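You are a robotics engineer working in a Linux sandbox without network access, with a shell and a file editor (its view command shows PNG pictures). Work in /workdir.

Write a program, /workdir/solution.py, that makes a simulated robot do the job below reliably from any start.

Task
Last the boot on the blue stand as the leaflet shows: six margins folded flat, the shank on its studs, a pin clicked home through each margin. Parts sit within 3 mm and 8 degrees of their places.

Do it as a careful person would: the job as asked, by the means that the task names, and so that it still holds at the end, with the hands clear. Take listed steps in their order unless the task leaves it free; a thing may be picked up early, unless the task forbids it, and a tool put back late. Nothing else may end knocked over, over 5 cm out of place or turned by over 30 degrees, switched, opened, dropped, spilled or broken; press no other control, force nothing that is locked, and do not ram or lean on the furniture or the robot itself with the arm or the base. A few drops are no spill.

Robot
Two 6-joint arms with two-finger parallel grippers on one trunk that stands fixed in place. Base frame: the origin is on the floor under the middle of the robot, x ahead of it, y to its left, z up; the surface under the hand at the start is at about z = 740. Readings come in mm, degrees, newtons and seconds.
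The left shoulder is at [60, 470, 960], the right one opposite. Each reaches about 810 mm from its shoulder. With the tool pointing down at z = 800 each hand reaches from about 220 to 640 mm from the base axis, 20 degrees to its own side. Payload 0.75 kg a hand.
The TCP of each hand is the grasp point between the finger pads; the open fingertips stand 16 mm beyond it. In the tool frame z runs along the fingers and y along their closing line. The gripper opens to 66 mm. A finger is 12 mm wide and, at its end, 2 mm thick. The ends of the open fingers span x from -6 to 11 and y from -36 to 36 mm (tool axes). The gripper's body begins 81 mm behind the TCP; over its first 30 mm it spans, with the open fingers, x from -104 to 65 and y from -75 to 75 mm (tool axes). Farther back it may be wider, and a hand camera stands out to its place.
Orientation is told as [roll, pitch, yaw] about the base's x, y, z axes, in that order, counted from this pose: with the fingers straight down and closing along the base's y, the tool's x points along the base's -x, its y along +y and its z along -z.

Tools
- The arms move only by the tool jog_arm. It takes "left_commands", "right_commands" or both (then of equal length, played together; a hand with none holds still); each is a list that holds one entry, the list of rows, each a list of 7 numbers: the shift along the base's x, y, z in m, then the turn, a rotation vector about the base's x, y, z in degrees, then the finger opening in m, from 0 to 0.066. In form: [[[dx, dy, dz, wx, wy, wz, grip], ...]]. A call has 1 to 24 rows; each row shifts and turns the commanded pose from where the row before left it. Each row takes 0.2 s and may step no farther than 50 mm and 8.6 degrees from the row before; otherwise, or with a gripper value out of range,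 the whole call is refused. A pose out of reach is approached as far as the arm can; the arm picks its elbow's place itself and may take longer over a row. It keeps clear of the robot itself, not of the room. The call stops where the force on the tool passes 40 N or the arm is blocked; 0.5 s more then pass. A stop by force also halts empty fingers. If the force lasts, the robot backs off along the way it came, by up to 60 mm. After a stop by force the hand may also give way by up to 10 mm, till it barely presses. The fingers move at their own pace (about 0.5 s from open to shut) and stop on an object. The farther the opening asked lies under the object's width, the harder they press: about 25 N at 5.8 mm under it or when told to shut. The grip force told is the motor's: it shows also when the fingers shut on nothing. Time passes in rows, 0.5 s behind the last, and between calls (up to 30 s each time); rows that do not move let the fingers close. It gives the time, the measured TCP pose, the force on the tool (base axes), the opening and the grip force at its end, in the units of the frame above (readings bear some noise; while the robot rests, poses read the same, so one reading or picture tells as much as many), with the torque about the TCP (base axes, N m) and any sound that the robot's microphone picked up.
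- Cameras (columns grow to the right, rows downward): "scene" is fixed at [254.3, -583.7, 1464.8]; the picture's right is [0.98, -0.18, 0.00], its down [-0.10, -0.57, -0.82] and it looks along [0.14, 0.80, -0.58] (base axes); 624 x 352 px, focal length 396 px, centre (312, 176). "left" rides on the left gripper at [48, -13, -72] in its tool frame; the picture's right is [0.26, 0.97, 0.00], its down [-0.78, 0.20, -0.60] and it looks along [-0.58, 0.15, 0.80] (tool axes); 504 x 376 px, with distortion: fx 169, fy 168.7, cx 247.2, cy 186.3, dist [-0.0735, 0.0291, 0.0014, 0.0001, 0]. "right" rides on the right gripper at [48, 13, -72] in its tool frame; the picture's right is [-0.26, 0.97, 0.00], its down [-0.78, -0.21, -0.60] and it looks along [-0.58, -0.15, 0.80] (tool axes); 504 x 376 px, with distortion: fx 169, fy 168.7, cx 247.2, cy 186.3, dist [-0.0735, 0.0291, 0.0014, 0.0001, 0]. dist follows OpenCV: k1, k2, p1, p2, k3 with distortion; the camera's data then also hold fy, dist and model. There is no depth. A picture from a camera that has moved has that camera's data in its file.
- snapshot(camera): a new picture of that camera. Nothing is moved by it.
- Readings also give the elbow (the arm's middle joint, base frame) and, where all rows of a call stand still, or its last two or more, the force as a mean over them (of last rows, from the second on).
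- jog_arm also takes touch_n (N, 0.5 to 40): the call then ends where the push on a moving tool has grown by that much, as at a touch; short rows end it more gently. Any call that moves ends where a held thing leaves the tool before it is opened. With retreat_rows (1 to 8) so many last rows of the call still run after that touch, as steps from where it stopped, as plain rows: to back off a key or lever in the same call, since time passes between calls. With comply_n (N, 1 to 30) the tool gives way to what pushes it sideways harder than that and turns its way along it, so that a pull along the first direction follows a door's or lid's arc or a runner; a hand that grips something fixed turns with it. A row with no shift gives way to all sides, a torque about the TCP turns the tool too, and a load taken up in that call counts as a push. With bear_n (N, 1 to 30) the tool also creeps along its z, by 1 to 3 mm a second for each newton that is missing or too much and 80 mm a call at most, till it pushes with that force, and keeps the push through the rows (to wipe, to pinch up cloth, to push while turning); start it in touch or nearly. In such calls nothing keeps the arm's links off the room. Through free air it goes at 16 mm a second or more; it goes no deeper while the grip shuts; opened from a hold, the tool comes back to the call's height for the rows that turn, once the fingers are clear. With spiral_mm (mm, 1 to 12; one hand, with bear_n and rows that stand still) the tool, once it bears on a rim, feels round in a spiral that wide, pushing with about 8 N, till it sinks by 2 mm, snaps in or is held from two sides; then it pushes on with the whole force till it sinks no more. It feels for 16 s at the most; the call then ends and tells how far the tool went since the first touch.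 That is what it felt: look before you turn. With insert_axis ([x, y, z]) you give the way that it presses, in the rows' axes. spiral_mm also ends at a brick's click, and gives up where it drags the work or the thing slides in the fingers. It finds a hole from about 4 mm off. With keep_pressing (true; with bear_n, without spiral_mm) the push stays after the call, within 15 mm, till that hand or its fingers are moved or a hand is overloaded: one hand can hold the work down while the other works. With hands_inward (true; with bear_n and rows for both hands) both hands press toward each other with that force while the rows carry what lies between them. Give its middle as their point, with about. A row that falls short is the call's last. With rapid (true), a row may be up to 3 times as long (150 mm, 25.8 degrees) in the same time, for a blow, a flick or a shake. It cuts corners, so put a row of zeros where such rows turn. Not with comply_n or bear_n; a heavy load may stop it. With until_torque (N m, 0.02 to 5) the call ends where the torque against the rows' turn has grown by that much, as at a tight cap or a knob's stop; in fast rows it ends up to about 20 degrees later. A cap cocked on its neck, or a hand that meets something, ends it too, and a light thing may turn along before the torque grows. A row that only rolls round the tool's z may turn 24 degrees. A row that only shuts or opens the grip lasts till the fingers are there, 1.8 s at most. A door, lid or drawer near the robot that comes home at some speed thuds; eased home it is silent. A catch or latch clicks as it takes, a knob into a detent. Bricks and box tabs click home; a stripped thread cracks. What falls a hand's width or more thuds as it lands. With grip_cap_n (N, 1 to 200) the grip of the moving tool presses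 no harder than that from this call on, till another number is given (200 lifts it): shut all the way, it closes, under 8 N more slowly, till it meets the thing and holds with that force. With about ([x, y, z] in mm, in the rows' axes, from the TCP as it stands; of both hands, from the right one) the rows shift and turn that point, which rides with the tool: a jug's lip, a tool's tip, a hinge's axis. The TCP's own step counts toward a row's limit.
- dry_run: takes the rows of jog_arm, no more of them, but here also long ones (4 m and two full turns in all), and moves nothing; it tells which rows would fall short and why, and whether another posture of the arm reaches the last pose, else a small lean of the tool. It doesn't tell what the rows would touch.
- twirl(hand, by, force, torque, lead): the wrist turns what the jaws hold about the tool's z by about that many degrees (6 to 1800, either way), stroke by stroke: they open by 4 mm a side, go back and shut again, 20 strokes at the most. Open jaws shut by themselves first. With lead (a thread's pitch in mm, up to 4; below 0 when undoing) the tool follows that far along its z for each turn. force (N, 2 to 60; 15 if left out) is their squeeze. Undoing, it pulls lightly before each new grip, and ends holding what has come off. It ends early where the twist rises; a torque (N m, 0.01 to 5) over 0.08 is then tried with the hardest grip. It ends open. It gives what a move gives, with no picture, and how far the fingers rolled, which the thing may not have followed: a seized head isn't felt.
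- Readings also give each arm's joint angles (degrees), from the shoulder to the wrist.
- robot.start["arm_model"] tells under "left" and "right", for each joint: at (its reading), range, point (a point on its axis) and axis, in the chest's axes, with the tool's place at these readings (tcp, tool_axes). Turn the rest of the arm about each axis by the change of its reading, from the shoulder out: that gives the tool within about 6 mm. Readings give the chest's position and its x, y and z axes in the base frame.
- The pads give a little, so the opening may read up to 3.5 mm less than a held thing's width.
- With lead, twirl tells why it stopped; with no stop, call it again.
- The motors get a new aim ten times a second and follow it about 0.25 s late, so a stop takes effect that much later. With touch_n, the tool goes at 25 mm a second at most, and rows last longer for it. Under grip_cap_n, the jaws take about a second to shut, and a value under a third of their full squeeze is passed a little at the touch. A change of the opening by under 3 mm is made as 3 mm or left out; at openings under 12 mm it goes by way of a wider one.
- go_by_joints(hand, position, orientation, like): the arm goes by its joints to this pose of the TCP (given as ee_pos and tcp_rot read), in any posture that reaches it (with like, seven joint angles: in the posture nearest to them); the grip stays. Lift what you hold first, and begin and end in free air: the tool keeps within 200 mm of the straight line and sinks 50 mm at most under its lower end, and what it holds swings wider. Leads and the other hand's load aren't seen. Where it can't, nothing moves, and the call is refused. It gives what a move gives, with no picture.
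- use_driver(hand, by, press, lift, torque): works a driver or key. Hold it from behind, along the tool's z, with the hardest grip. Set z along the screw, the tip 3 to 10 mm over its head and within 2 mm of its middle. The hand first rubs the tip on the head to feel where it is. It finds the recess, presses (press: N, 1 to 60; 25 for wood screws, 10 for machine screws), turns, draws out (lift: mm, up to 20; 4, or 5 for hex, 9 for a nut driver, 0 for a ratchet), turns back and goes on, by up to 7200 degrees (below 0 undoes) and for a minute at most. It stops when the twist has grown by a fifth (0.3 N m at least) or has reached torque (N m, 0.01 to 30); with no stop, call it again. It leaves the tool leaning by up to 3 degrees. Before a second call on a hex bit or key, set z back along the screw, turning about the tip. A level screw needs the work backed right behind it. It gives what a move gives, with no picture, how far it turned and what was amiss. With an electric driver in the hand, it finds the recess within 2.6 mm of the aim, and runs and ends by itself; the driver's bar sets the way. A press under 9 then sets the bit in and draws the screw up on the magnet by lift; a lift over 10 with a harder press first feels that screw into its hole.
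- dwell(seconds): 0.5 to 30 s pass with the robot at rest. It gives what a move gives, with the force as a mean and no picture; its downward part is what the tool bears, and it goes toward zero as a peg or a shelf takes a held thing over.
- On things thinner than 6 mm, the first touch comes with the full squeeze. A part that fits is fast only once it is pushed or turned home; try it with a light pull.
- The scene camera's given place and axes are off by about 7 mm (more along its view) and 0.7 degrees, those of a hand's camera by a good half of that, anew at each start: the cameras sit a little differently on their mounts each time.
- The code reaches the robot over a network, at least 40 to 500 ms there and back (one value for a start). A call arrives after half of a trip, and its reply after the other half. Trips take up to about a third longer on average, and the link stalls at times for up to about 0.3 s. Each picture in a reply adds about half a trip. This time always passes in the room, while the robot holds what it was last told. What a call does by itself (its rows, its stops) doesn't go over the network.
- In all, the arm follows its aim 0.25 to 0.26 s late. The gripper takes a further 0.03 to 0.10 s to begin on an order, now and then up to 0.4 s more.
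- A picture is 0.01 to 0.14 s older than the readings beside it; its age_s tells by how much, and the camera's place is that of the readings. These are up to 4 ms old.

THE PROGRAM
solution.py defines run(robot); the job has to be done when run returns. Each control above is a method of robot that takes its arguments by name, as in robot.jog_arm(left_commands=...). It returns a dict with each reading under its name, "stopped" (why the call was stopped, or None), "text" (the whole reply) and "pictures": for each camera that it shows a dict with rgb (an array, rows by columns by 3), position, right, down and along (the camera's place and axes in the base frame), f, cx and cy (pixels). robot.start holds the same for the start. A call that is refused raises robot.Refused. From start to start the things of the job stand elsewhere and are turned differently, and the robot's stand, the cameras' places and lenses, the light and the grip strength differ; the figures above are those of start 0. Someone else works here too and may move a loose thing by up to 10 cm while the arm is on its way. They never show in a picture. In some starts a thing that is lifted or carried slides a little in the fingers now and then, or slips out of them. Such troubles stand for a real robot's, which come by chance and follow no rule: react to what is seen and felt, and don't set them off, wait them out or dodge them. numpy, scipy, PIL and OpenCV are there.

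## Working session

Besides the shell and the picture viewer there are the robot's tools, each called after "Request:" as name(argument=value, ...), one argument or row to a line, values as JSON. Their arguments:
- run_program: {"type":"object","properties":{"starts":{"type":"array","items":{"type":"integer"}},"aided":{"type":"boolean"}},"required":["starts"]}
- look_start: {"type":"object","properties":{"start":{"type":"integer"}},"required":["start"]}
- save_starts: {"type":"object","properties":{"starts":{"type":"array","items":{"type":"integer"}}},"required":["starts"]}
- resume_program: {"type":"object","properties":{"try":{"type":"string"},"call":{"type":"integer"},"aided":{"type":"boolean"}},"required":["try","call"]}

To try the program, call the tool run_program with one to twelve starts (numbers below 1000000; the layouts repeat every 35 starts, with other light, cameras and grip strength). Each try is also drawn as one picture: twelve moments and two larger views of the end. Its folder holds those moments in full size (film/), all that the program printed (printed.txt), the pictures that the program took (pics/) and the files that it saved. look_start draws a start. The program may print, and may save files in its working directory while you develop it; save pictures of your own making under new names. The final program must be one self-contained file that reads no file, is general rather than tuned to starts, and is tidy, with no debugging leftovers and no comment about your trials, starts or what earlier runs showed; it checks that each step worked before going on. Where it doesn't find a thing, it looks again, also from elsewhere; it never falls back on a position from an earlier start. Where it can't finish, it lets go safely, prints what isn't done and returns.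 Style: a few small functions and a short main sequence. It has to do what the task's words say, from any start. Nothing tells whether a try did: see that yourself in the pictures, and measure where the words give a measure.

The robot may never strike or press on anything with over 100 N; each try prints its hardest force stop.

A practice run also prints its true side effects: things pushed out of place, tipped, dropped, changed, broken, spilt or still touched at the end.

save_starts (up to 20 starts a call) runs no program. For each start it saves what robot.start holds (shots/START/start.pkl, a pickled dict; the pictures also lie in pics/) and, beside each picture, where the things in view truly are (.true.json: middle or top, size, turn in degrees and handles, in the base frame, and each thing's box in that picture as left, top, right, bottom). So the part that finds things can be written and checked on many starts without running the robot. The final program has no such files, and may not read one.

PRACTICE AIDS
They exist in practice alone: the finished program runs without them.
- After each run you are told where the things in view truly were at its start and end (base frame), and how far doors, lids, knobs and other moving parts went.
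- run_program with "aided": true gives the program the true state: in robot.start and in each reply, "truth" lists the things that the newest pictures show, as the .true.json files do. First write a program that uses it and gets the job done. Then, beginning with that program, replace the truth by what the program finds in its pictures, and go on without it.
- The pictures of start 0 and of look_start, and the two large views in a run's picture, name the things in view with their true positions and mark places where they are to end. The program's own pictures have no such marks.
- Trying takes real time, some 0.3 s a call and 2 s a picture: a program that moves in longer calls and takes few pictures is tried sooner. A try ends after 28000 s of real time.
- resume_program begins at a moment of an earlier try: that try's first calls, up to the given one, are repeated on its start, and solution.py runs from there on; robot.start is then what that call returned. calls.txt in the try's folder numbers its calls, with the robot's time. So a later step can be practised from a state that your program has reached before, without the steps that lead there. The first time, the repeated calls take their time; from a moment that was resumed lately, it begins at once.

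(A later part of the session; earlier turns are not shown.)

View /workdir/v/a.png

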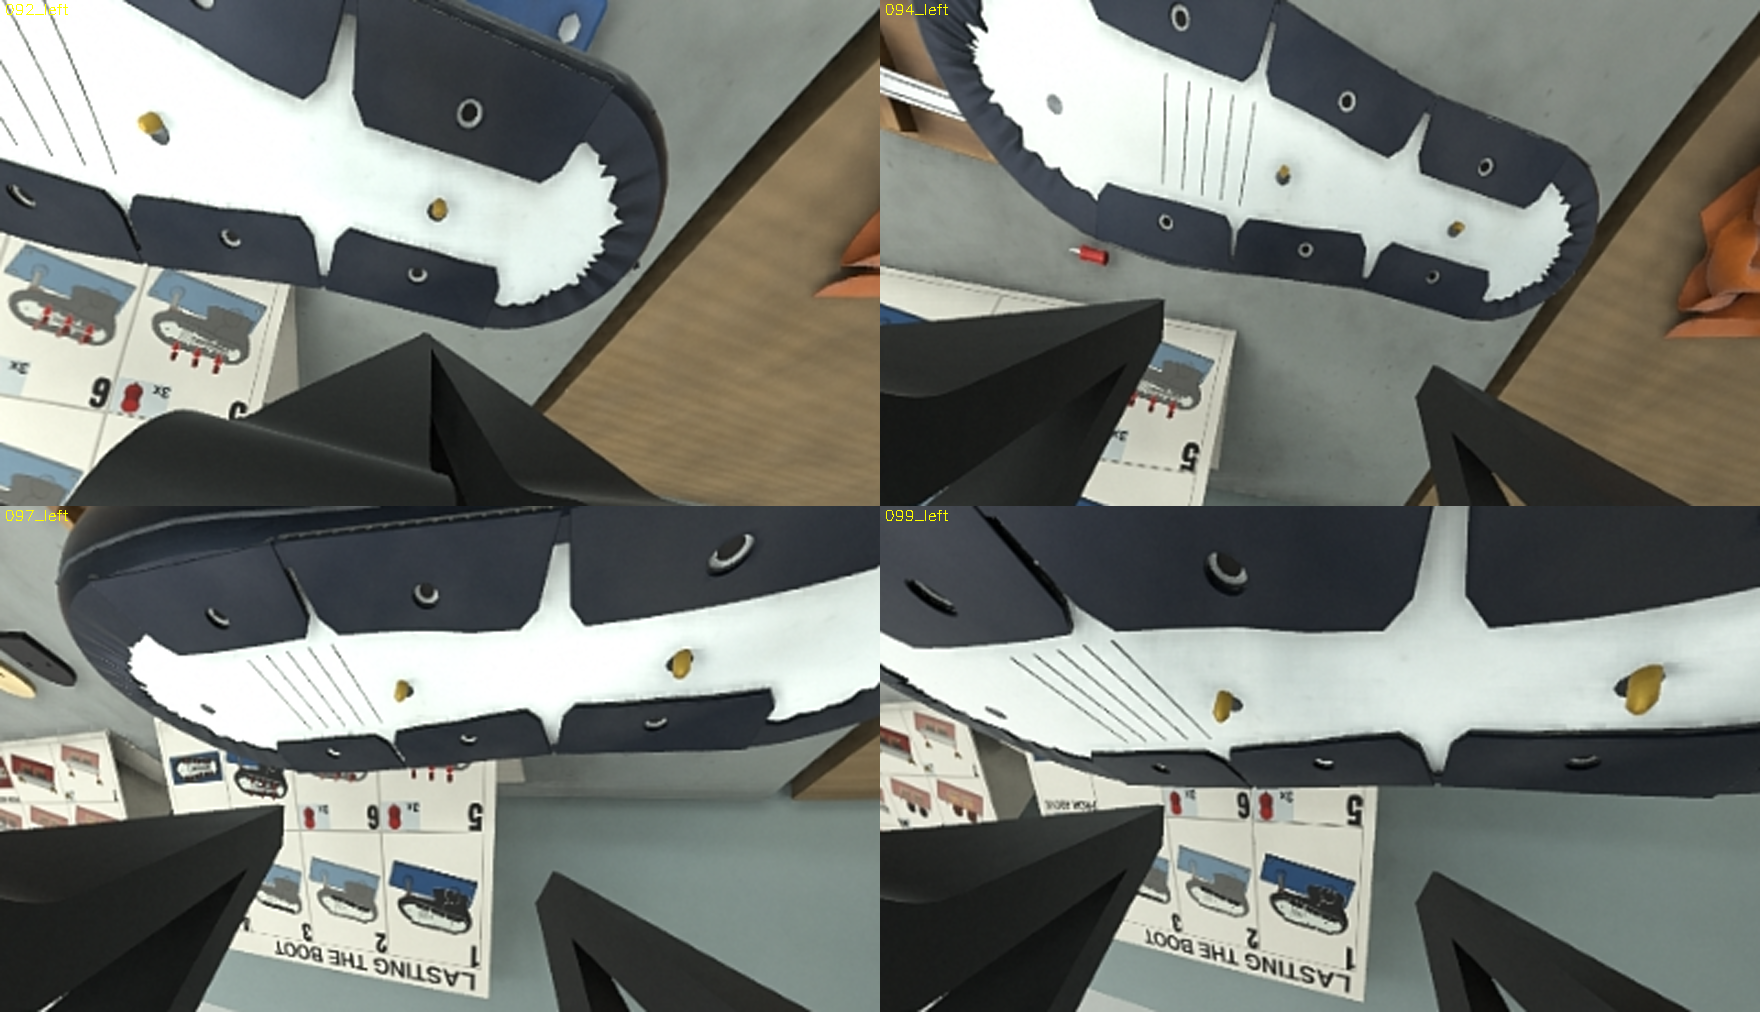

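```bash
cd /workdir && ls && ls dev runs v | head -120 && cat dev/core.py
```

```text
dev
mont.py
pics
runs
shots
solution.py
start0
tab.py
up.py
v
dev:
V.pkl
a10.py
a11.py
a2.py
a3.py
a3b.py
a4.py
a5.py
a6.py
a7.py
a8.py
a9.py
cam.py
core.py
e1.py
e2.py
e3.py
e4.py
kin.py
plot.py
xlib.py

runs:
002_start1
004_start0
005_start0
005_start1
006_start0
006_start2
007_start0

v:
a.png
b.png
c.png
import numpy as np, cv2, pickle, time
from scipy.spatial.transform import Rotation
np.set_printoptions(precision=2, suppress=True, linewidth=170)
RAD = np.pi / 180
DOWN = np.diag([-1., 1., -1.])
TOOL = np.array([[0, 0, 1.], [0, 1, 0], [-1, 0, 0]])
UPPER, BEND, FORE, HAND = 305.94, 11.31, 300., 199.8
LOW, HIGH = np.array([-170, -100, 6, -165, -100, -170.]), np.array([170, 67, 165, 165, 122, 170.])
def rx(a): c, s = np.cos(a * RAD), np.sin(a * RAD); return np.array([[1, 0, 0], [0, c, -s], [0, s, c]])
def ry(a): c, s = np.cos(a * RAD), np.sin(a * RAD); return np.array([[c, 0, s], [0, 1, 0], [-s, 0, c]])
def rz(a): c, s = np.cos(a * RAD), np.sin(a * RAD); return np.array([[c, -s, 0], [s, c, 0], [0, 0, 1]])
def rotvec(R): return cv2.Rodrigues(R)[0].ravel() / RAD
def turn(v): return cv2.Rodrigues(np.asarray(v, float) * RAD)[0]
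def unit(v): return np.asarray(v, float) / np.linalg.norm(v)
def attitude(heading, tilt, roll=0.): return rz(heading) @ ry(-tilt) @ rx(roll) @ DOWN
SHOULDER = {'left': np.array([60, 470, 960.]), 'right': np.array([60, -470, 960.])}
def chain(side, q):
    A = rz(q[0]); B = A @ ry(q[1] + q[2] - 90); C = B @ rx(q[3]); R = C @ ry(q[4]) @ rx(q[5]) @ TOOL
    S = SHOULDER[side]; E = S + UPPER * (A @ ry(q[1] + BEND))[:, 2]; W = E + FORE * B[:, 0]
    return W + HAND * R[:, 2], R, np.array([S, S, E, W, W, W]), np.array([A[:, 2], A[:, 1], A[:, 1], B[:, 0], C[:, 1], R[:, 2]])
def fk(side, q): return chain(side, q)[:2]
def jacobian(side, q, at=None):
    p, R, P, A = chain(side, q)
    return np.vstack([np.cross(A, (p if at is None else at) - P).T * RAD, A.T])
def ik(side, p, R):
    w = p - HAND * R[:, 2] - SHOULDER[side]; r, d = np.hypot(w[0], w[1]), np.linalg.norm(w)
    if not 60 < d < UPPER + FORE - 1: return None
    q0 = np.arctan2(w[1], w[0]) / RAD
    q1 = (np.arctan2(r, w[2]) - np.arccos((UPPER**2 + d * d - FORE**2) / (2 * UPPER * d))) / RAD - BEND
    q2 = np.arccos((d * d - UPPER**2 - FORE**2) / (2 * UPPER * FORE)) / RAD + BEND
    M = (rz(q0) @ ry(q1 + q2 - 90)).T @ R @ TOOL.T
    return np.array([q0, q1, q2, np.arctan2(M[1, 0], -M[2, 0]) / RAD, np.arccos(np.clip(M[0, 0], -1, 1)) / RAD, np.arctan2(M[0, 1], M[0, 2]) / RAD])
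def within(q): return q is not None and (q > LOW).all() and (q < HIGH).all()

SOFT = np.array([0.6, 0.38, 0.26, 2., 0.6, 2.])
TIP = np.array([3.4, 0, 16.])
LOG = []; MOVES = []
def slack(side, q):
    p, R, P, A = chain(side, q)
    load = 9.81e-3 * np.hypot(*((0.4 * P[2] + 0.75 * (0.45 * P[2] + 0.55 * P[3]) + 0.8 * (P[3] + 95 * R[:, 2]) - 1.95 * P[1])[:2]))
    return np.array([0, -0.05 - 0.13 * load, -0.1, 0, 0, 0]), np.array([0.13, 0.5 + 0.08 * load, 0.45, 0.17, 0.24, 0.13])
class Arm:
    def __init__(s, robot, side):
        s.robot, s.side = robot, side
        s.sign = np.ones(6) if side == 'right' else np.array([-1, 1, 1, -1, 1, -1.])
        s.zero = np.zeros(6); s.read(robot.start); s.grip = 66.
        s.aim = s.raw + slack(side, s.raw)[0]; s.way = np.zeros(6)
        p, R = fk(side, s.raw); pic = robot.start['pictures'][side]
        U, _, V = np.linalg.svd(np.array([pic['right'], pic['down'], pic['along']]).T)
        s.mount0 = np.array([48.4, -12.6 if side == 'left' else 12.6, -72.4]), R.T @ U @ V
        s.mount = s.mount0
    @property
    def q(s): return s.raw + s.zero
    def pose(s): return fk(s.side, s.q)
    def at(s, point=TIP): p, R = s.pose(); return p + R @ point
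    def read(s, r):
        s.r = r; n = s.side; a = r[n + '_tcp_rot']
        s.width = r[n + '_gripper_width']; s.force = np.array(r[n + '_wrist_force'])
        q = np.delete(r[n + '_joint angles'], 2) * s.sign
        p, R, P, A = chain(n, q); J = jacobian(n, q)
        miss = np.r_[r[n + '_ee_pos'] - p, rotvec(rz(a[2]) @ ry(a[1]) @ rx(a[0]) @ DOWN @ R.T)]
        s.raw = q + np.linalg.solve(J.T @ J + np.eye(6), J.T @ miss)
        s.torque = np.cross(A, (P[3] - P) / 1000) @ s.force + A @ r[n + '_wrist_torque']
        return r
    def send(s, aims, hold=0, **kw):
        rows = []; g = float(np.clip(s.grip, 0, 66)) / 1000; p, R = fk(s.side, s.aim)
        for a in aims:
            p2, R2 = fk(s.side, a); d, w = p2 - p, rotvec(R2 @ R.T); p, R = p2, R2
            n = int(max(np.linalg.norm(d) / 48, np.linalg.norm(w) / 8.3)) + 1
            rows += [[*map(float, d / n / 1000), *map(float, w / n), g]] * n; s.aim = a
        rows += [[0.] * 6 + [g]] * hold
        for i in range(0, len(rows), 24):
            r = s.read(s.robot.jog_arm(**{s.side + '_commands': [rows[i:i + 24]]}, **kw))
            if r['stopped']: print('STOP', r['stopped']); break
        extra = [k for k in r['text'].split('\n') if k.split(':')[0].split('_')[0].split(' ')[0] not in ('clock', 'left', 'right', 'chest') or 'short' in k]
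        if extra: print('TEXT', extra)
        MOVES.append((s.side, s.aim.copy(), s.raw.copy(), s.torque.copy(), s.force.copy(), r['clock']))
        return r
    def follow(s, path, push=None, hold=0, free=True, **kw):
        held, aim, aims = s.q.copy(), s.aim.copy(), []
        for q in path:
            sag, play = slack(s.side, q); go = np.abs(q - held) > 0.05
            s.way = np.where(go, np.sign(q - held), s.way); held = np.where(go, q, held)
            aim = np.where(go, q - s.zero + sag + s.way * play, aim); aims.append(aim)
        before = s.q.copy()
        r = s.send(aims, hold, **kw)
        if free:
            sag, play = slack(s.side, s.q); lead = s.aim - s.raw - sag
            slid = np.abs(s.q - before) > 0.15
            s.aim = s.aim - 0.7 * (lead - np.where(slid, s.way * play, lead.clip(-play, play)))
        return r
    def travel(s, q, speed=1., **kw):
        p, R = s.pose(); p2, R2 = fk(s.side, q)
        span = max(np.abs(q - s.q).max() / 6, np.linalg.norm(p2 - p) / 30, np.linalg.norm(rotvec(R2 @ R.T)) / 6) / speed
        n = int(span + 0.6 * min(span, 2)) + 1
        return s.follow([s.q + (q - s.q) * (1 - (1 - k / n) ** 1.25) for k in range(1, n + 1)], **kw)
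    def joints(s, p, R, point=TIP):
        q = ik(s.side, np.asarray(p, float) - R @ point, R)
        if not within(q): raise RuntimeError('out of reach %s %s' % (p, q))
        return q
    def glide(s, stops, R, point=TIP, step=6., **kw):
        a, path = s.at(point), []
        for b in stops:
            b = np.asarray(b, float); n = int(np.linalg.norm(b - a) / step) + 1
            path += [s.joints(a + (b - a) * k / n, R, point) for k in range(1, n + 1)]; a = b
        return s.follow(path, **kw)
    def settle(s, p, R, point=TIP, tol=0.6, tries=6):
        goal = s.joints(p, R, point)
        for k in range(tries):
            miss = p - s.at(point)
            if np.linalg.norm(miss) < tol and np.abs(goal - s.q).max() < 1.5: break
            if np.linalg.norm(miss) > 4 or np.abs(goal - s.q).max() > 1.2: s.follow([goal]); continue
            J = jacobian(s.side, s.q, s.at(point))[:3]; W = np.diag([1, 0.01, 0.6, 1, 2, 0.3])
            s.follow([s.q + W @ J.T @ np.linalg.solve(J @ W @ J.T + 0.05 * np.eye(3), miss)])
        return k
    def lean(s, force, point=TIP, ahead=0., hold=1, **kw):
        J = jacobian(s.side, s.q, s.at(point)); sag, play = slack(s.side, s.q)
        dq = np.linalg.solve(J.T @ J + 1e-3 * np.eye(6), J.T @ np.r_[unit(force), 0, 0, 0]); s.way = np.sign(dq)
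        aim = s.raw + sag + (dq / 0.03).clip(-1, 1) * play + dq * ahead + SOFT * (J[:3].T @ force) / RAD / 1000
        return s.send([(s.aim + aim) / 2, aim], hold, **kw)
    def snap(s, tag='', cam=None):
        r = s.robot.snapshot(camera=cam or s.side); s.truth = r.get('truth')
        LOG.append(dict(tag=tag, side=s.side, pic=r['pictures'][cam or s.side], truth=r.get('truth'), raw=s.raw.copy(), zero=s.zero.copy(), mount=s.mount, width=s.width))
        return r['pictures'][cam or s.side]
def save(): pickle.dump((LOG, MOVES), open('log.pkl', 'wb'))
def guard(main):
    def run(robot):
        import signal, traceback
        def bang(*a): raise TimeoutError('watchdog')
        try: signal.signal(signal.SIGALRM, bang); signal.alarm(2400)
        except ValueError: print('no watchdog')
        try: main(robot)
        except Exception: traceback.print_exc(); print(traceback.format_exc())
        save(); print(' ' * 1900)
    return run
```

```bash
cd /workdir && cat dev/e4.py dev/cam.py dev/a5.py dev/a8.py dev/a9.py; cat up.py mont.py
```

```text
HINGE = [(-40.3, -53), (-35.5, 0), (-31, 53), (39.3, -53), (35.8, 0), (31.6, 53)]
def main(robot):
    L, Rr = Arm(robot, 'left'), Arm(robot, 'right')
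    L.zero = np.array([-0.9, 0.35, -0.26, 2.65, -1.32, 0.67]); B = np.array([467.45, 276, 916])
    Rr.travel(ik('right', np.array([300, -400, 1050.]), attitude(10, 0)))
    L.grip = 0; R = attitude(0, 15)
    L.travel(L.joints(B + [0, 0, 100], R)); L.snap('before')
    for x, y in HINGE:
        s = -np.sign(x); H = B + [x, y, 2]; u = np.array([s, 0, 0.])
        a = H - u * 15 + [0, 0, 32]
        L.glide([a], R, step=15); print('n', L.settle(a, R, tol=1), L.at() - H)
        a = H - u * 15 + [0, 0, 10]
        L.glide([a], R); print('n', L.settle(a, R, tol=1), L.at() - H)
        L.glide([H + u * 7 + [0, 0, 10], H + u * 11 + [0, 0, 6]], R, step=3, free=False); print('swept', L.at() - H, L.force, L.torque)
        for F in (2, 5, 10):
            L.lean(np.array([0, 0, -F]), ahead=2); print('lean', F, L.at() - H, L.force, L.torque, L.aim - L.raw)
        L.glide([L.at() + [0, 0, 30]], R); print('up', L.at() - H)
        L.snap('folded'); print([(t['name'], t['now']) for t in L.truth if 'now' in t])
    L.grip = 66
    for p, R in [(B + [30, 0, 70], attitude(0, 0)), (B + [0, 0, 50], attitude(-30, 45)), (B + [25, 0, 25], attitude(-30, 50))]:
        L.travel(L.joints(p, R), hold=2); L.snap('after')
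    print([(t['name'], t['now']) for t in L.truth if 'now' in t])
run = guard(main)
import sys; sys.path.insert(0,'/workdir/dev')
from core import *
class Lens:
    def __init__(s, pic):
        s.K = np.array([[pic['f'], 0, pic['cx']], [0, pic.get('fy', pic['f']), pic['cy']], [0, 0, 1.]])
        s.dist = np.array(pic.get('dist', np.zeros(5)), float)
    def rays(s, uv):
        uv = np.asarray(uv, float).reshape(-1, 1, 2)
        n = cv2.undistortPointsIter(uv, s.K, s.dist, None, None, (3, 40, 1e-9)).reshape(-1, 2) if hasattr(cv2,'undistortPointsIter') else cv2.undistortPoints(uv, s.K, s.dist, criteria=(3, 40, 1e-9)).reshape(-1, 2)
        return np.c_[n, np.ones(len(n))]
    def pixels(s, P):
        z = np.maximum(P[..., 2], 1e-3); x, y = P[..., 0] / z, P[..., 1] / z; r = np.minimum(x * x + y * y, 6)
        k1, k2, p1, p2, k3 = s.dist; g = 1 + r * (k1 + r * (k2 + r * k3))
        return np.stack([s.K[0, 0] * (x * g + 2 * p1 * x * y + p2 * (r + 2 * x * x)) + s.K[0, 2], s.K[1, 1] * (y * g + p1 * (r + 2 * y * y) + 2 * p2 * x * y) + s.K[1, 2]], -1)
def pose(pic):
    U, _, V = np.linalg.svd(np.array([pic['right'], pic['down'], pic['along']]).T)
    return np.array(pic['position'], float), U @ V
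def ortho(pic, c, R, x0, x1, y0, y1, z, res):
    X, Y = np.meshgrid(np.arange(x0, x1, res), np.arange(y0, y1, res), indexing='ij')
    uv = Lens(pic).pixels((np.stack([X, Y, X * 0 + z], -1) - c) @ R).astype(np.float32)
    return cv2.remap(pic['rgb'], uv[..., 0], uv[..., 1], cv2.INTER_CUBIC)
from cam import *
import json,glob
from scipy.optimize import least_squares
from scipy import ndimage as ni
M0=np.array([[433.5,220,916],[438,275,916],[441,329,916],[492.5,220,916],[487.5,275,916],[482.5,329,916],[465.5,179.5,916]],float)
def dots(rgb):
    g=rgb.astype(np.float32).mean(2); bg=cv2.morphologyEx(g,cv2.MORPH_CLOSE,cv2.getStructuringElement(cv2.MORPH_ELLIPSE,(13,13)))
    d=1-g/np.maximum(bg,1); lab,n=ni.label((d>0.25)&(bg>140)); out=[]
    for k,sl in enumerate(ni.find_objects(lab)):
        sl=tuple(slice(max(a.start-3,0),a.stop+3) for a in sl); m=lab[sl]==k+1
        if not 2<=m.sum()<=130: continue
        m2=ni.binary_dilation(m); ring=ni.binary_dilation(m2,iterations=2)&~m2
        if g[sl][ring].min()<0.7*np.median(g[sl][ring]): continue
        w=np.clip(1-g[sl]/np.median(g[sl][ring]),0,1)*m2; y,x=np.mgrid[sl][:, :w.shape[0], :w.shape[1]]
        col=rgb[sl][m].mean(0)
        out.append([(w*x).sum()/w.sum(),(w*y).sum()/w.sum(),w.sum(),col[0]-col[2]])
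    return np.array(out).reshape(-1,4)
def match(pic,M):
    D=dots(pic['rgb']); D=D[D[:,3]<20]; c,R=pose(pic); L=Lens(pic); r=L.rays(D[:,:2]); w=r@R.T
    P=c+w*((916-c[2])/w[:,2])[:,None]; ok=(w[:,2]<0)&(np.linalg.norm(P-M.mean(0),axis=1)<130); P,D,r=P[ok],D[ok],r[ok]
    best=(0,)
    z=P[:,0]+1j*P[:,1]; m=M[:,0]+1j*M[:,1]
    for a in range(len(z)):
        for b in range(len(z)):
            for i in range(7):
                for j in range(i):
                    if a==b or abs(z[a]-m[i])>35: continue
                    s=(z[a]-z[b])/(m[i]-m[j])
                    if abs(s-1)>0.25: continue
                    d=np.abs(((m-m[i])*s+z[a])[:,None]-z); sc=np.exp(-d.min(1)**2/30).sum()
                    if sc>best[0]: best=(sc,d)
    if best[0]<3.3: return None
    d=best[1]; ids=np.where(d.min(1)<6)[0]
    return ids,D[d.argmin(1)[ids],:2]
if __name__=='__main__':
    V=[]
    LOG,_=pickle.load(open('runs/006_start0/log.pkl','rb'))
    for l in LOG:
        m=match(l['pic'],M0)
        if m is not None and len(m[0])>=4: V.append(dict(run=0,ids=m[0],uv=m[1],pic={k:v for k,v in l['pic'].items() if k!='rgb'},q=l['q'],aim=l['aim'],tag=l['tag']))
    for f in sorted(glob.glob('runs/006_start2/pics/*_left.png'))[1:]:
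        pic=json.load(open(f[:-3]+'json')); pic['rgb']=cv2.imread(f)[...,::-1]
        m=match(pic,M0-[0,100,0])
        if m is not None and len(m[0])>=4: V.append(dict(run=1,ids=m[0],uv=m[1],pic={k:v for k,v in pic.items() if k!='rgb'},tag=''))
    print([len(v['ids']) for v in V],[v['run'] for v in V])
    pickle.dump(V,open('dev/V.pkl','wb'))
from a6 import *
B=np.array([[-28.8,-53,0],[-23.9,0,0],[-19.5,53,0],[27.8,-53,0],[24.2,0,0],[20.1,53,0],[0,-91.5,-1.3]])
def go(run,free):
    W=[v for v in V if v['run']==run]
    def res(z,prior=True):
        M=B.copy(); M[:,:2]+=z[:14].reshape(7,2); M[6,2]+=z[14]; r=[]; x=z[15:]
        for v in W:
            Mw=M[v['ids']]@rz(x[15]).T+[462.7,274-100*run,916]+x[12:15]
            v['L'].K[0,0]=169*(1+x[16]);v['L'].K[1,1]=168.7*(1+x[16]); v['L'].K[:2,2]=np.array([247.2,186.3])+x[17:19]
            c,R=campose(v['q'] if 'q' in v else v['qc'],x,''); r.append((v['L'].pixels((Mw-c)@R)-v['uv']).ravel())
        if not prior: return r
        sig=np.r_[[3]*6,[6]*3,[.4]*3,10,10,10,.01,np.array([.02,2,2])*free]
        return np.concatenate(r+[z[:15]/.5*.15,x/sig*.15])
    s=least_squares(res,np.zeros(34),loss='soft_l1',f_scale=.3,max_nfev=25,x_scale='jac'); z=s.x
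    sd=np.sqrt(np.diag(np.linalg.inv(s.jac.T@s.jac)))*.15
    print(run,z[:15],'\n',z[15:27],z[27:31],z[31]*100,z[32:],'\n',sd[15:27],sd[27:31],sd[31]*100,sd[32:],np.median(np.abs(np.concatenate(res(z,False)))))
for run in (0,1):
    for free in (1e-4,1): go(run,free)
from a6 import *
from scipy import ndimage as ni
LOG,_=pickle.load(open('runs/006_start0/log.pkl','rb'))
x=np.r_[-0.9,0.35,-0.26,2.65,-1.32,0.67,-4.76,-0.7,8.79,-0.18,0.12,0.11]
T=np.array([(297, 186, 746), (311, 7, 746), (324, 117, 746), (383, -58, 746), (454, -105, 746), (574, 115, 746)],float)
obs=[[] for t in T]
for l in LOG:
    pic=l['pic']; L=Lens(pic); L.K[:2,2]+=[-0.6,-0.88]; c,R=campose(l['q'],x,'')
    f=pic['rgb'].astype(np.float32); red=(f[...,0]-f[...,1:].max(2))/(f[...,0]+20)
    lab,n=ni.label(red>0.25); C=np.array(ni.center_of_mass(np.clip(red,0,0.45)-0.2,lab,range(1,n+1)))[:,::-1]
    for k,t in enumerate(T):
        P=(t-c)@R; uv=L.pixels(P); d=np.linalg.norm(C-uv,axis=1)
        if P[2]>0 and d.min()<9 and 8<uv[0]<495 and uv[1]>8: obs[k].append((c,unit(R@L.rays(C[d.argmin()])[0])))
for t,o in zip(T,obs):
    w=np.ones(len(o))
    for it in range(6):
        A=sum(k*(np.eye(3)-np.outer(d,d)) for k,(c,d) in zip(w,o)); b=sum(k*(np.eye(3)-np.outer(d,d))@c for k,(c,d) in zip(w,o)); P=np.linalg.solve(A,b)
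        e=np.array([np.linalg.norm(np.cross(P-c,d)) for c,d in o]); w=1/(1+(e/1.)**2)
    print(t,len(o),P-t,np.median(e))
import sys,cv2
# up.py in out scale [x0 y0 x1 y1]
im=cv2.imread(sys.argv[1]); s=float(sys.argv[3])
if len(sys.argv)>4:
    x0,y0,x1,y1=map(int,sys.argv[4:8]); im=im[y0:y1,x0:x1]
cv2.imwrite(sys.argv[2],cv2.resize(im,None,fx=s,fy=s,interpolation=cv2.INTER_CUBIC))
import sys,cv2,numpy as np
# mont.py out scale cols flip files...
out,s,cols,flip=sys.argv[1],float(sys.argv[2]),int(sys.argv[3]),int(sys.argv[4])
ims=[]
for f in sys.argv[5:]:
    crop=None
    if ':' in f: f,c=f.split(':'); crop=list(map(int,c.split(',')))
    im=cv2.imread(f)
    if crop: im=im[crop[1]:crop[3],crop[0]:crop[2]]
    im=cv2.resize(im,None,fx=s,fy=s,interpolation=cv2.INTER_CUBIC)
    if flip: im=im[::-1,::-1].copy()
    cv2.putText(im,f.split('/')[-1][:-4],(4,14),0,0.5,(0,255,255),1)
    ims.append(im)
h=max(i.shape[0] for i in ims); w=max(i.shape[1] for i in ims)
rows=-(-len(ims)//cols)
M=np.zeros((rows*h,cols*w,3),np.uint8)
for k,i in enumerate(ims): M[k//cols*h:k//cols*h+i.shape[0],k%cols*w:k%cols*w+i.shape[1]]=i
cv2.imwrite(out,M)
```

```bash
cd /workdir && ls runs/004_start0 runs/004_start0/pics runs/007_start0 runs/007_start0/pics runs/007_start0/film; cat dev/a6.py; cat shots/0/pics/*scene*.true.json | head -c 3500
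```

```text
runs/004_start0:
calls.txt
film
film.png
log.pkl
pics
printed.txt
solution.py

runs/004_start0/pics:
000_left.json
000_left.png
000_right.json
000_right.png
000_scene.json
000_scene.png
002_left.json
002_left.png
004_left.json
004_left.png
007_left.json
007_left.png
009_left.json
009_left.png
011_left.json
011_left.png
013_left.json
013_left.png
016_left.json
016_left.png
019_left.json
019_left.png
022_left.json
022_left.png
024_left.json
024_left.png
026_left.json
026_left.png
028_left.json
028_left.png
032_left.json
032_left.png
034_left.json
034_left.png
038_left.json
038_left.png
040_left.json
040_left.png
041_scene.json
041_scene.png

runs/007_start0:
calls.txt
film
film.png
log.pkl
pics
printed.txt
solution.py

runs/007_start0/film:
00_0s.png
01_11s.png
02_17s.png
03_29s.png
04_40s.png
05_46s.png
06_57s.png
07_63s.png
08_74s.png
09_86s.png
10_91s.png
11_101s.png

runs/007_start0/pics:
000_left.json
000_left.png
000_right.json
000_right.png
000_scene.json
000_scene.png
004_left.json
004_left.png
017_left.json
017_left.png
031_left.json
031_left.png
048_left.json
048_left.png
062_left.json
062_left.png
078_left.json
078_left.png
092_left.json
092_left.png
094_left.json
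094_left.png
097_left.json
097_left.png
099_left.json
099_left.png
from cam import *
from a5 import M0
from scipy.optimize import least_squares
V=pickle.load(open('dev/V.pkl','rb'))
# camera pose -> joints through the nominal mount
MC=np.array([48.4,-12.9,-72.1]); MR=np.linalg.svd(np.array([[0.2586, 0.966, 0], [-0.775, 0.2073, -0.597], [-0.5766, 0.1547, 0.8023]]).T); MR=MR[0]@MR[2]
for v in V:
    c,R=pose(v['pic']); Rt=R@MR.T; v['qc']=ik('left',c-Rt@MC,Rt); v['L']=Lens(v['pic'])
def grav(q):
    p,R,P,A=chain('left',q)
    ms=[(0.8,(P[1]+P[2])/2,1),(0.75,P[2]+(P[3]-P[2])*0.55,2),(0.8,P[3]+R[:,2]*95-R[:,0]*12,5)]
    return np.array([sum(m*np.cross((c-P[j])/1000,[0,0,-9.81])@A[j] for m,c,k in ms if k>=j) for j in range(6)])
def campose(q,x,mode):
    g=grav(q); dq=x[:6].copy()
    if 'c' in mode: dq+=x[12:18]*g
    if 'b' in mode: dq+=x[18:24]*np.tanh(g/0.05)
    if 's' in mode: dq+=x[24:30]*(q-[-30,20,70,0,90,0])/57
    p,R=fk('left',q+dq)
    return p+R@(MC+x[6:9]),R@MR@turn(x[9:12])
def model(y):
    M=M0.copy(); M[:,:2]+=y[:14].reshape(7,2); return M
def fit(mode,src,runs):
    W=[v for v in V if v['run'] in runs]
    def res(z,prior=True):
        M=model(z); r=[]
        for v in W:
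            x=z[14+33*v['run']:][:33]
            c,R=campose(v[src],x,mode); r.append((v['L'].pixels((M[v['ids']]+x[30:33]-[0,100*v['run'],0]-c)@R)-v['uv']).ravel())
        if not prior: return r
        sig=np.r_[[3]*6,[4]*3,[.5]*3,[3]*6,[1]*6,[1]*6,.3,.3,1]
        return np.concatenate(r+[z[:14]/5*.3,z[14:47]/sig*.3,z[47:]/sig*.3])
    s=least_squares(res,np.zeros(14+66),loss='soft_l1',f_scale=1.5,max_nfev=12); r=res(s.x,False)
    print(mode,src,runs,'median',np.median(np.abs(np.concatenate(r))).round(2),'rms',np.array([np.sqrt((a**2).mean()) for a in r]).round(1))
    for k in runs:
        x=s.x[14+33*k:][:33]; print('  off',x[:6],'mount',x[6:12],'\n  comp',x[12:18],'back',x[18:24],'scale',x[24:30],x[30:])
    return s.x
if __name__=='__main__':
    fit('','qc',[0]); fit('c','qc',[0]); fit('c','q',[0]); fit('cb','qc',[0]); z=fit('cbs','qc',[0,1]); print(model(z))
{"time_s": 0.0, "things": [{"name": "steel shank", "centre": [493.0, 30.0, 762.0], "size": [96.0, 13.0, 5.0], "yaw": -90.0, "tilt": 0, "foot_top_z": [760.0, 765.0], "box": [358, 244, 373, 274]}, {"name": "red lasting pin", "centre": [311.0, 7.0, 746.0], "size": [12.0, 12.0, 32.0], "yaw": 82.0, "tilt": 90, "foot_top_z": [740.0, 752.0], "box": [288, 275, 293, 288]}, {"name": "red lasting pin", "centre": [574.0, 115.0, 746.0], "size": [12.0, 12.0, 32.0], "yaw": -91.0, "tilt": 90, "foot_top_z": [740.0, 752.0], "box": [381, 228, 388, 237]}, {"name": "red lasting pin", "centre": [383.0, -58.0, 746.0], "size": [12.0, 12.0, 32.0], "yaw": 104.0, "tilt": 90, "foot_top_z": [740.0, 752.0], "box": [324, 294, 333, 307]}, {"name": "red lasting pin", "centre": [324.0, 117.0, 746.0], "size": [12.0, 12.0, 32.0], "yaw": -60.0, "tilt": 90, "foot_top_z": [740.0, 752.0], "box": [284, 240, 293, 249]}, {"name": "red lasting pin",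 "centre": [454.0, -105.0, 746.0], "size": [12.0, 12.0, 32.0], "yaw": -177.0, "tilt": 90, "foot_top_z": [740.0, 752.0], "box": [358, 309, 373, 317]}, {"name": "red lasting pin", "centre": [297.0, 186.0, 746.0], "size": [12.0, 12.0, 32.0], "yaw": 150.0, "tilt": 90, "foot_top_z": [740.0, 752.0], "box": [273, 225, 282, 232]}, {"name": "near waist margin", "centre": [430.0, 274.0, 926.0], "handles": [[431.0, 274.0, 931.0]], "moves": "turns", "axis": [-0.14, -0.99, 0.0], "pivot": [431.0, 301.0, 918.0], "now": 75.9, "shut_open": [0.0, 80.0], "box": [318, 140, 322, 156]}, {"name": "near heel margin", "centre": [434.0, 327.0, 926.0], "handles": [[435.0, 327.0, 931.0]], "moves": "turns", "axis": [-0.01, -1.0, 0.0], "pivot": [432.0, 353.0, 918.0], "now": 77.1, "shut_open": [0.0, 80.0], "box": [315, 131, 320, 145]}, {"name": "near ball margin", "centre": [424.0, 221.0, 926.0], "handles": [[426.0, 221.0, 931.0]], "moves": "turns", "axis": [-0.06, -1.0, 0.0], "pivot": [424.0, 248.0, 918.0], "now": 77.9, "shut_open": [0.0, 80.0], "box": [320, 151, 325, 168]}, {"name": "far waist margin", "centre": [496.0, 274.0, 926.0], "handles": [[494.0, 274.0, 931.0]], "moves": "turns", "axis": [-0.13, 0.99, 0.0], "pivot": [495.0, 301.0, 918.0], "now": 74.1, "shut_open": [0.0, 80.0], "box": [341, 139, 349, 153]}, {"name": "far heel margin", "centre": [492.0, 327.0, 926.0], "handles": [[491.0, 327.0, 931.0]], "moves": "turns", "axis": [-0.01, 1.0, 0.0], "pivot": [494.0, 353.0, 918.0], "now": 74.5, "shut_open": [0.0, 80.0]}, {"name": "far ball margin", "centre": [500.0, 221.0, 926.0], "handles": [[499.0, 221.0, 931.0]], "moves": "turns", "axis": [0.0, 1.0, 0.0], "pivot": [502.0, 248.0, 918.0], "now": 76.6, "shut_open": [0.0, 80.0], "box": [348, 149, 355, 165]}, {"name": "pin block", "centre": [448.0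, 30.0, 750.0], "size": [104.0, 150.0, 20.0], "yaw": -90.0, "tilt": 0, "foot_top_z": [740.0, 760.0], "box": [312, 245, 383, 288]}, {"name": "orange heel lift", "centre": [460.0, -220.0, 744.0], "size": [57.0, 57.0, 8.0], "yaw": -88.0, "tilt": 0, "foot_top_z": [740.0, 748.0]}, {"name": "brown heel lift", "centre": [369.0, -310.0, 744.0], "size": [54.0, 56.0, 8.0], "yaw": -100.0, "tilt": 0, "foot_top_z": [740.0, 748.0]}]}
```

View /workdir/start0/pics/000_scene.png

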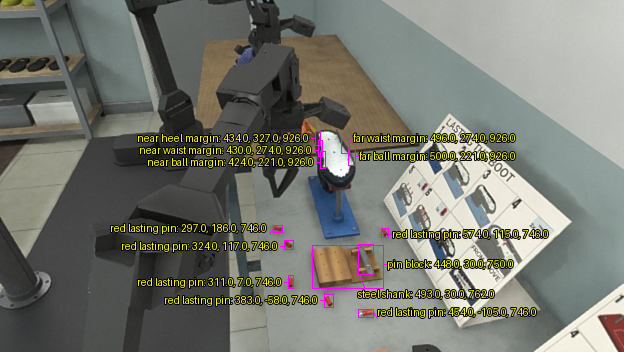

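```bash
cd /workdir && python mont.py v/a.png 1 4 0 runs/004_start0/pics/0{02,04,07,09,11,13,16,19,22,24,26,28,32,34,38,40}_left.png && python mont.py v/b.png 2 2 0 runs/007_start0/pics/0{92,94,97,99}_left.png
```

```text
(no output)
```

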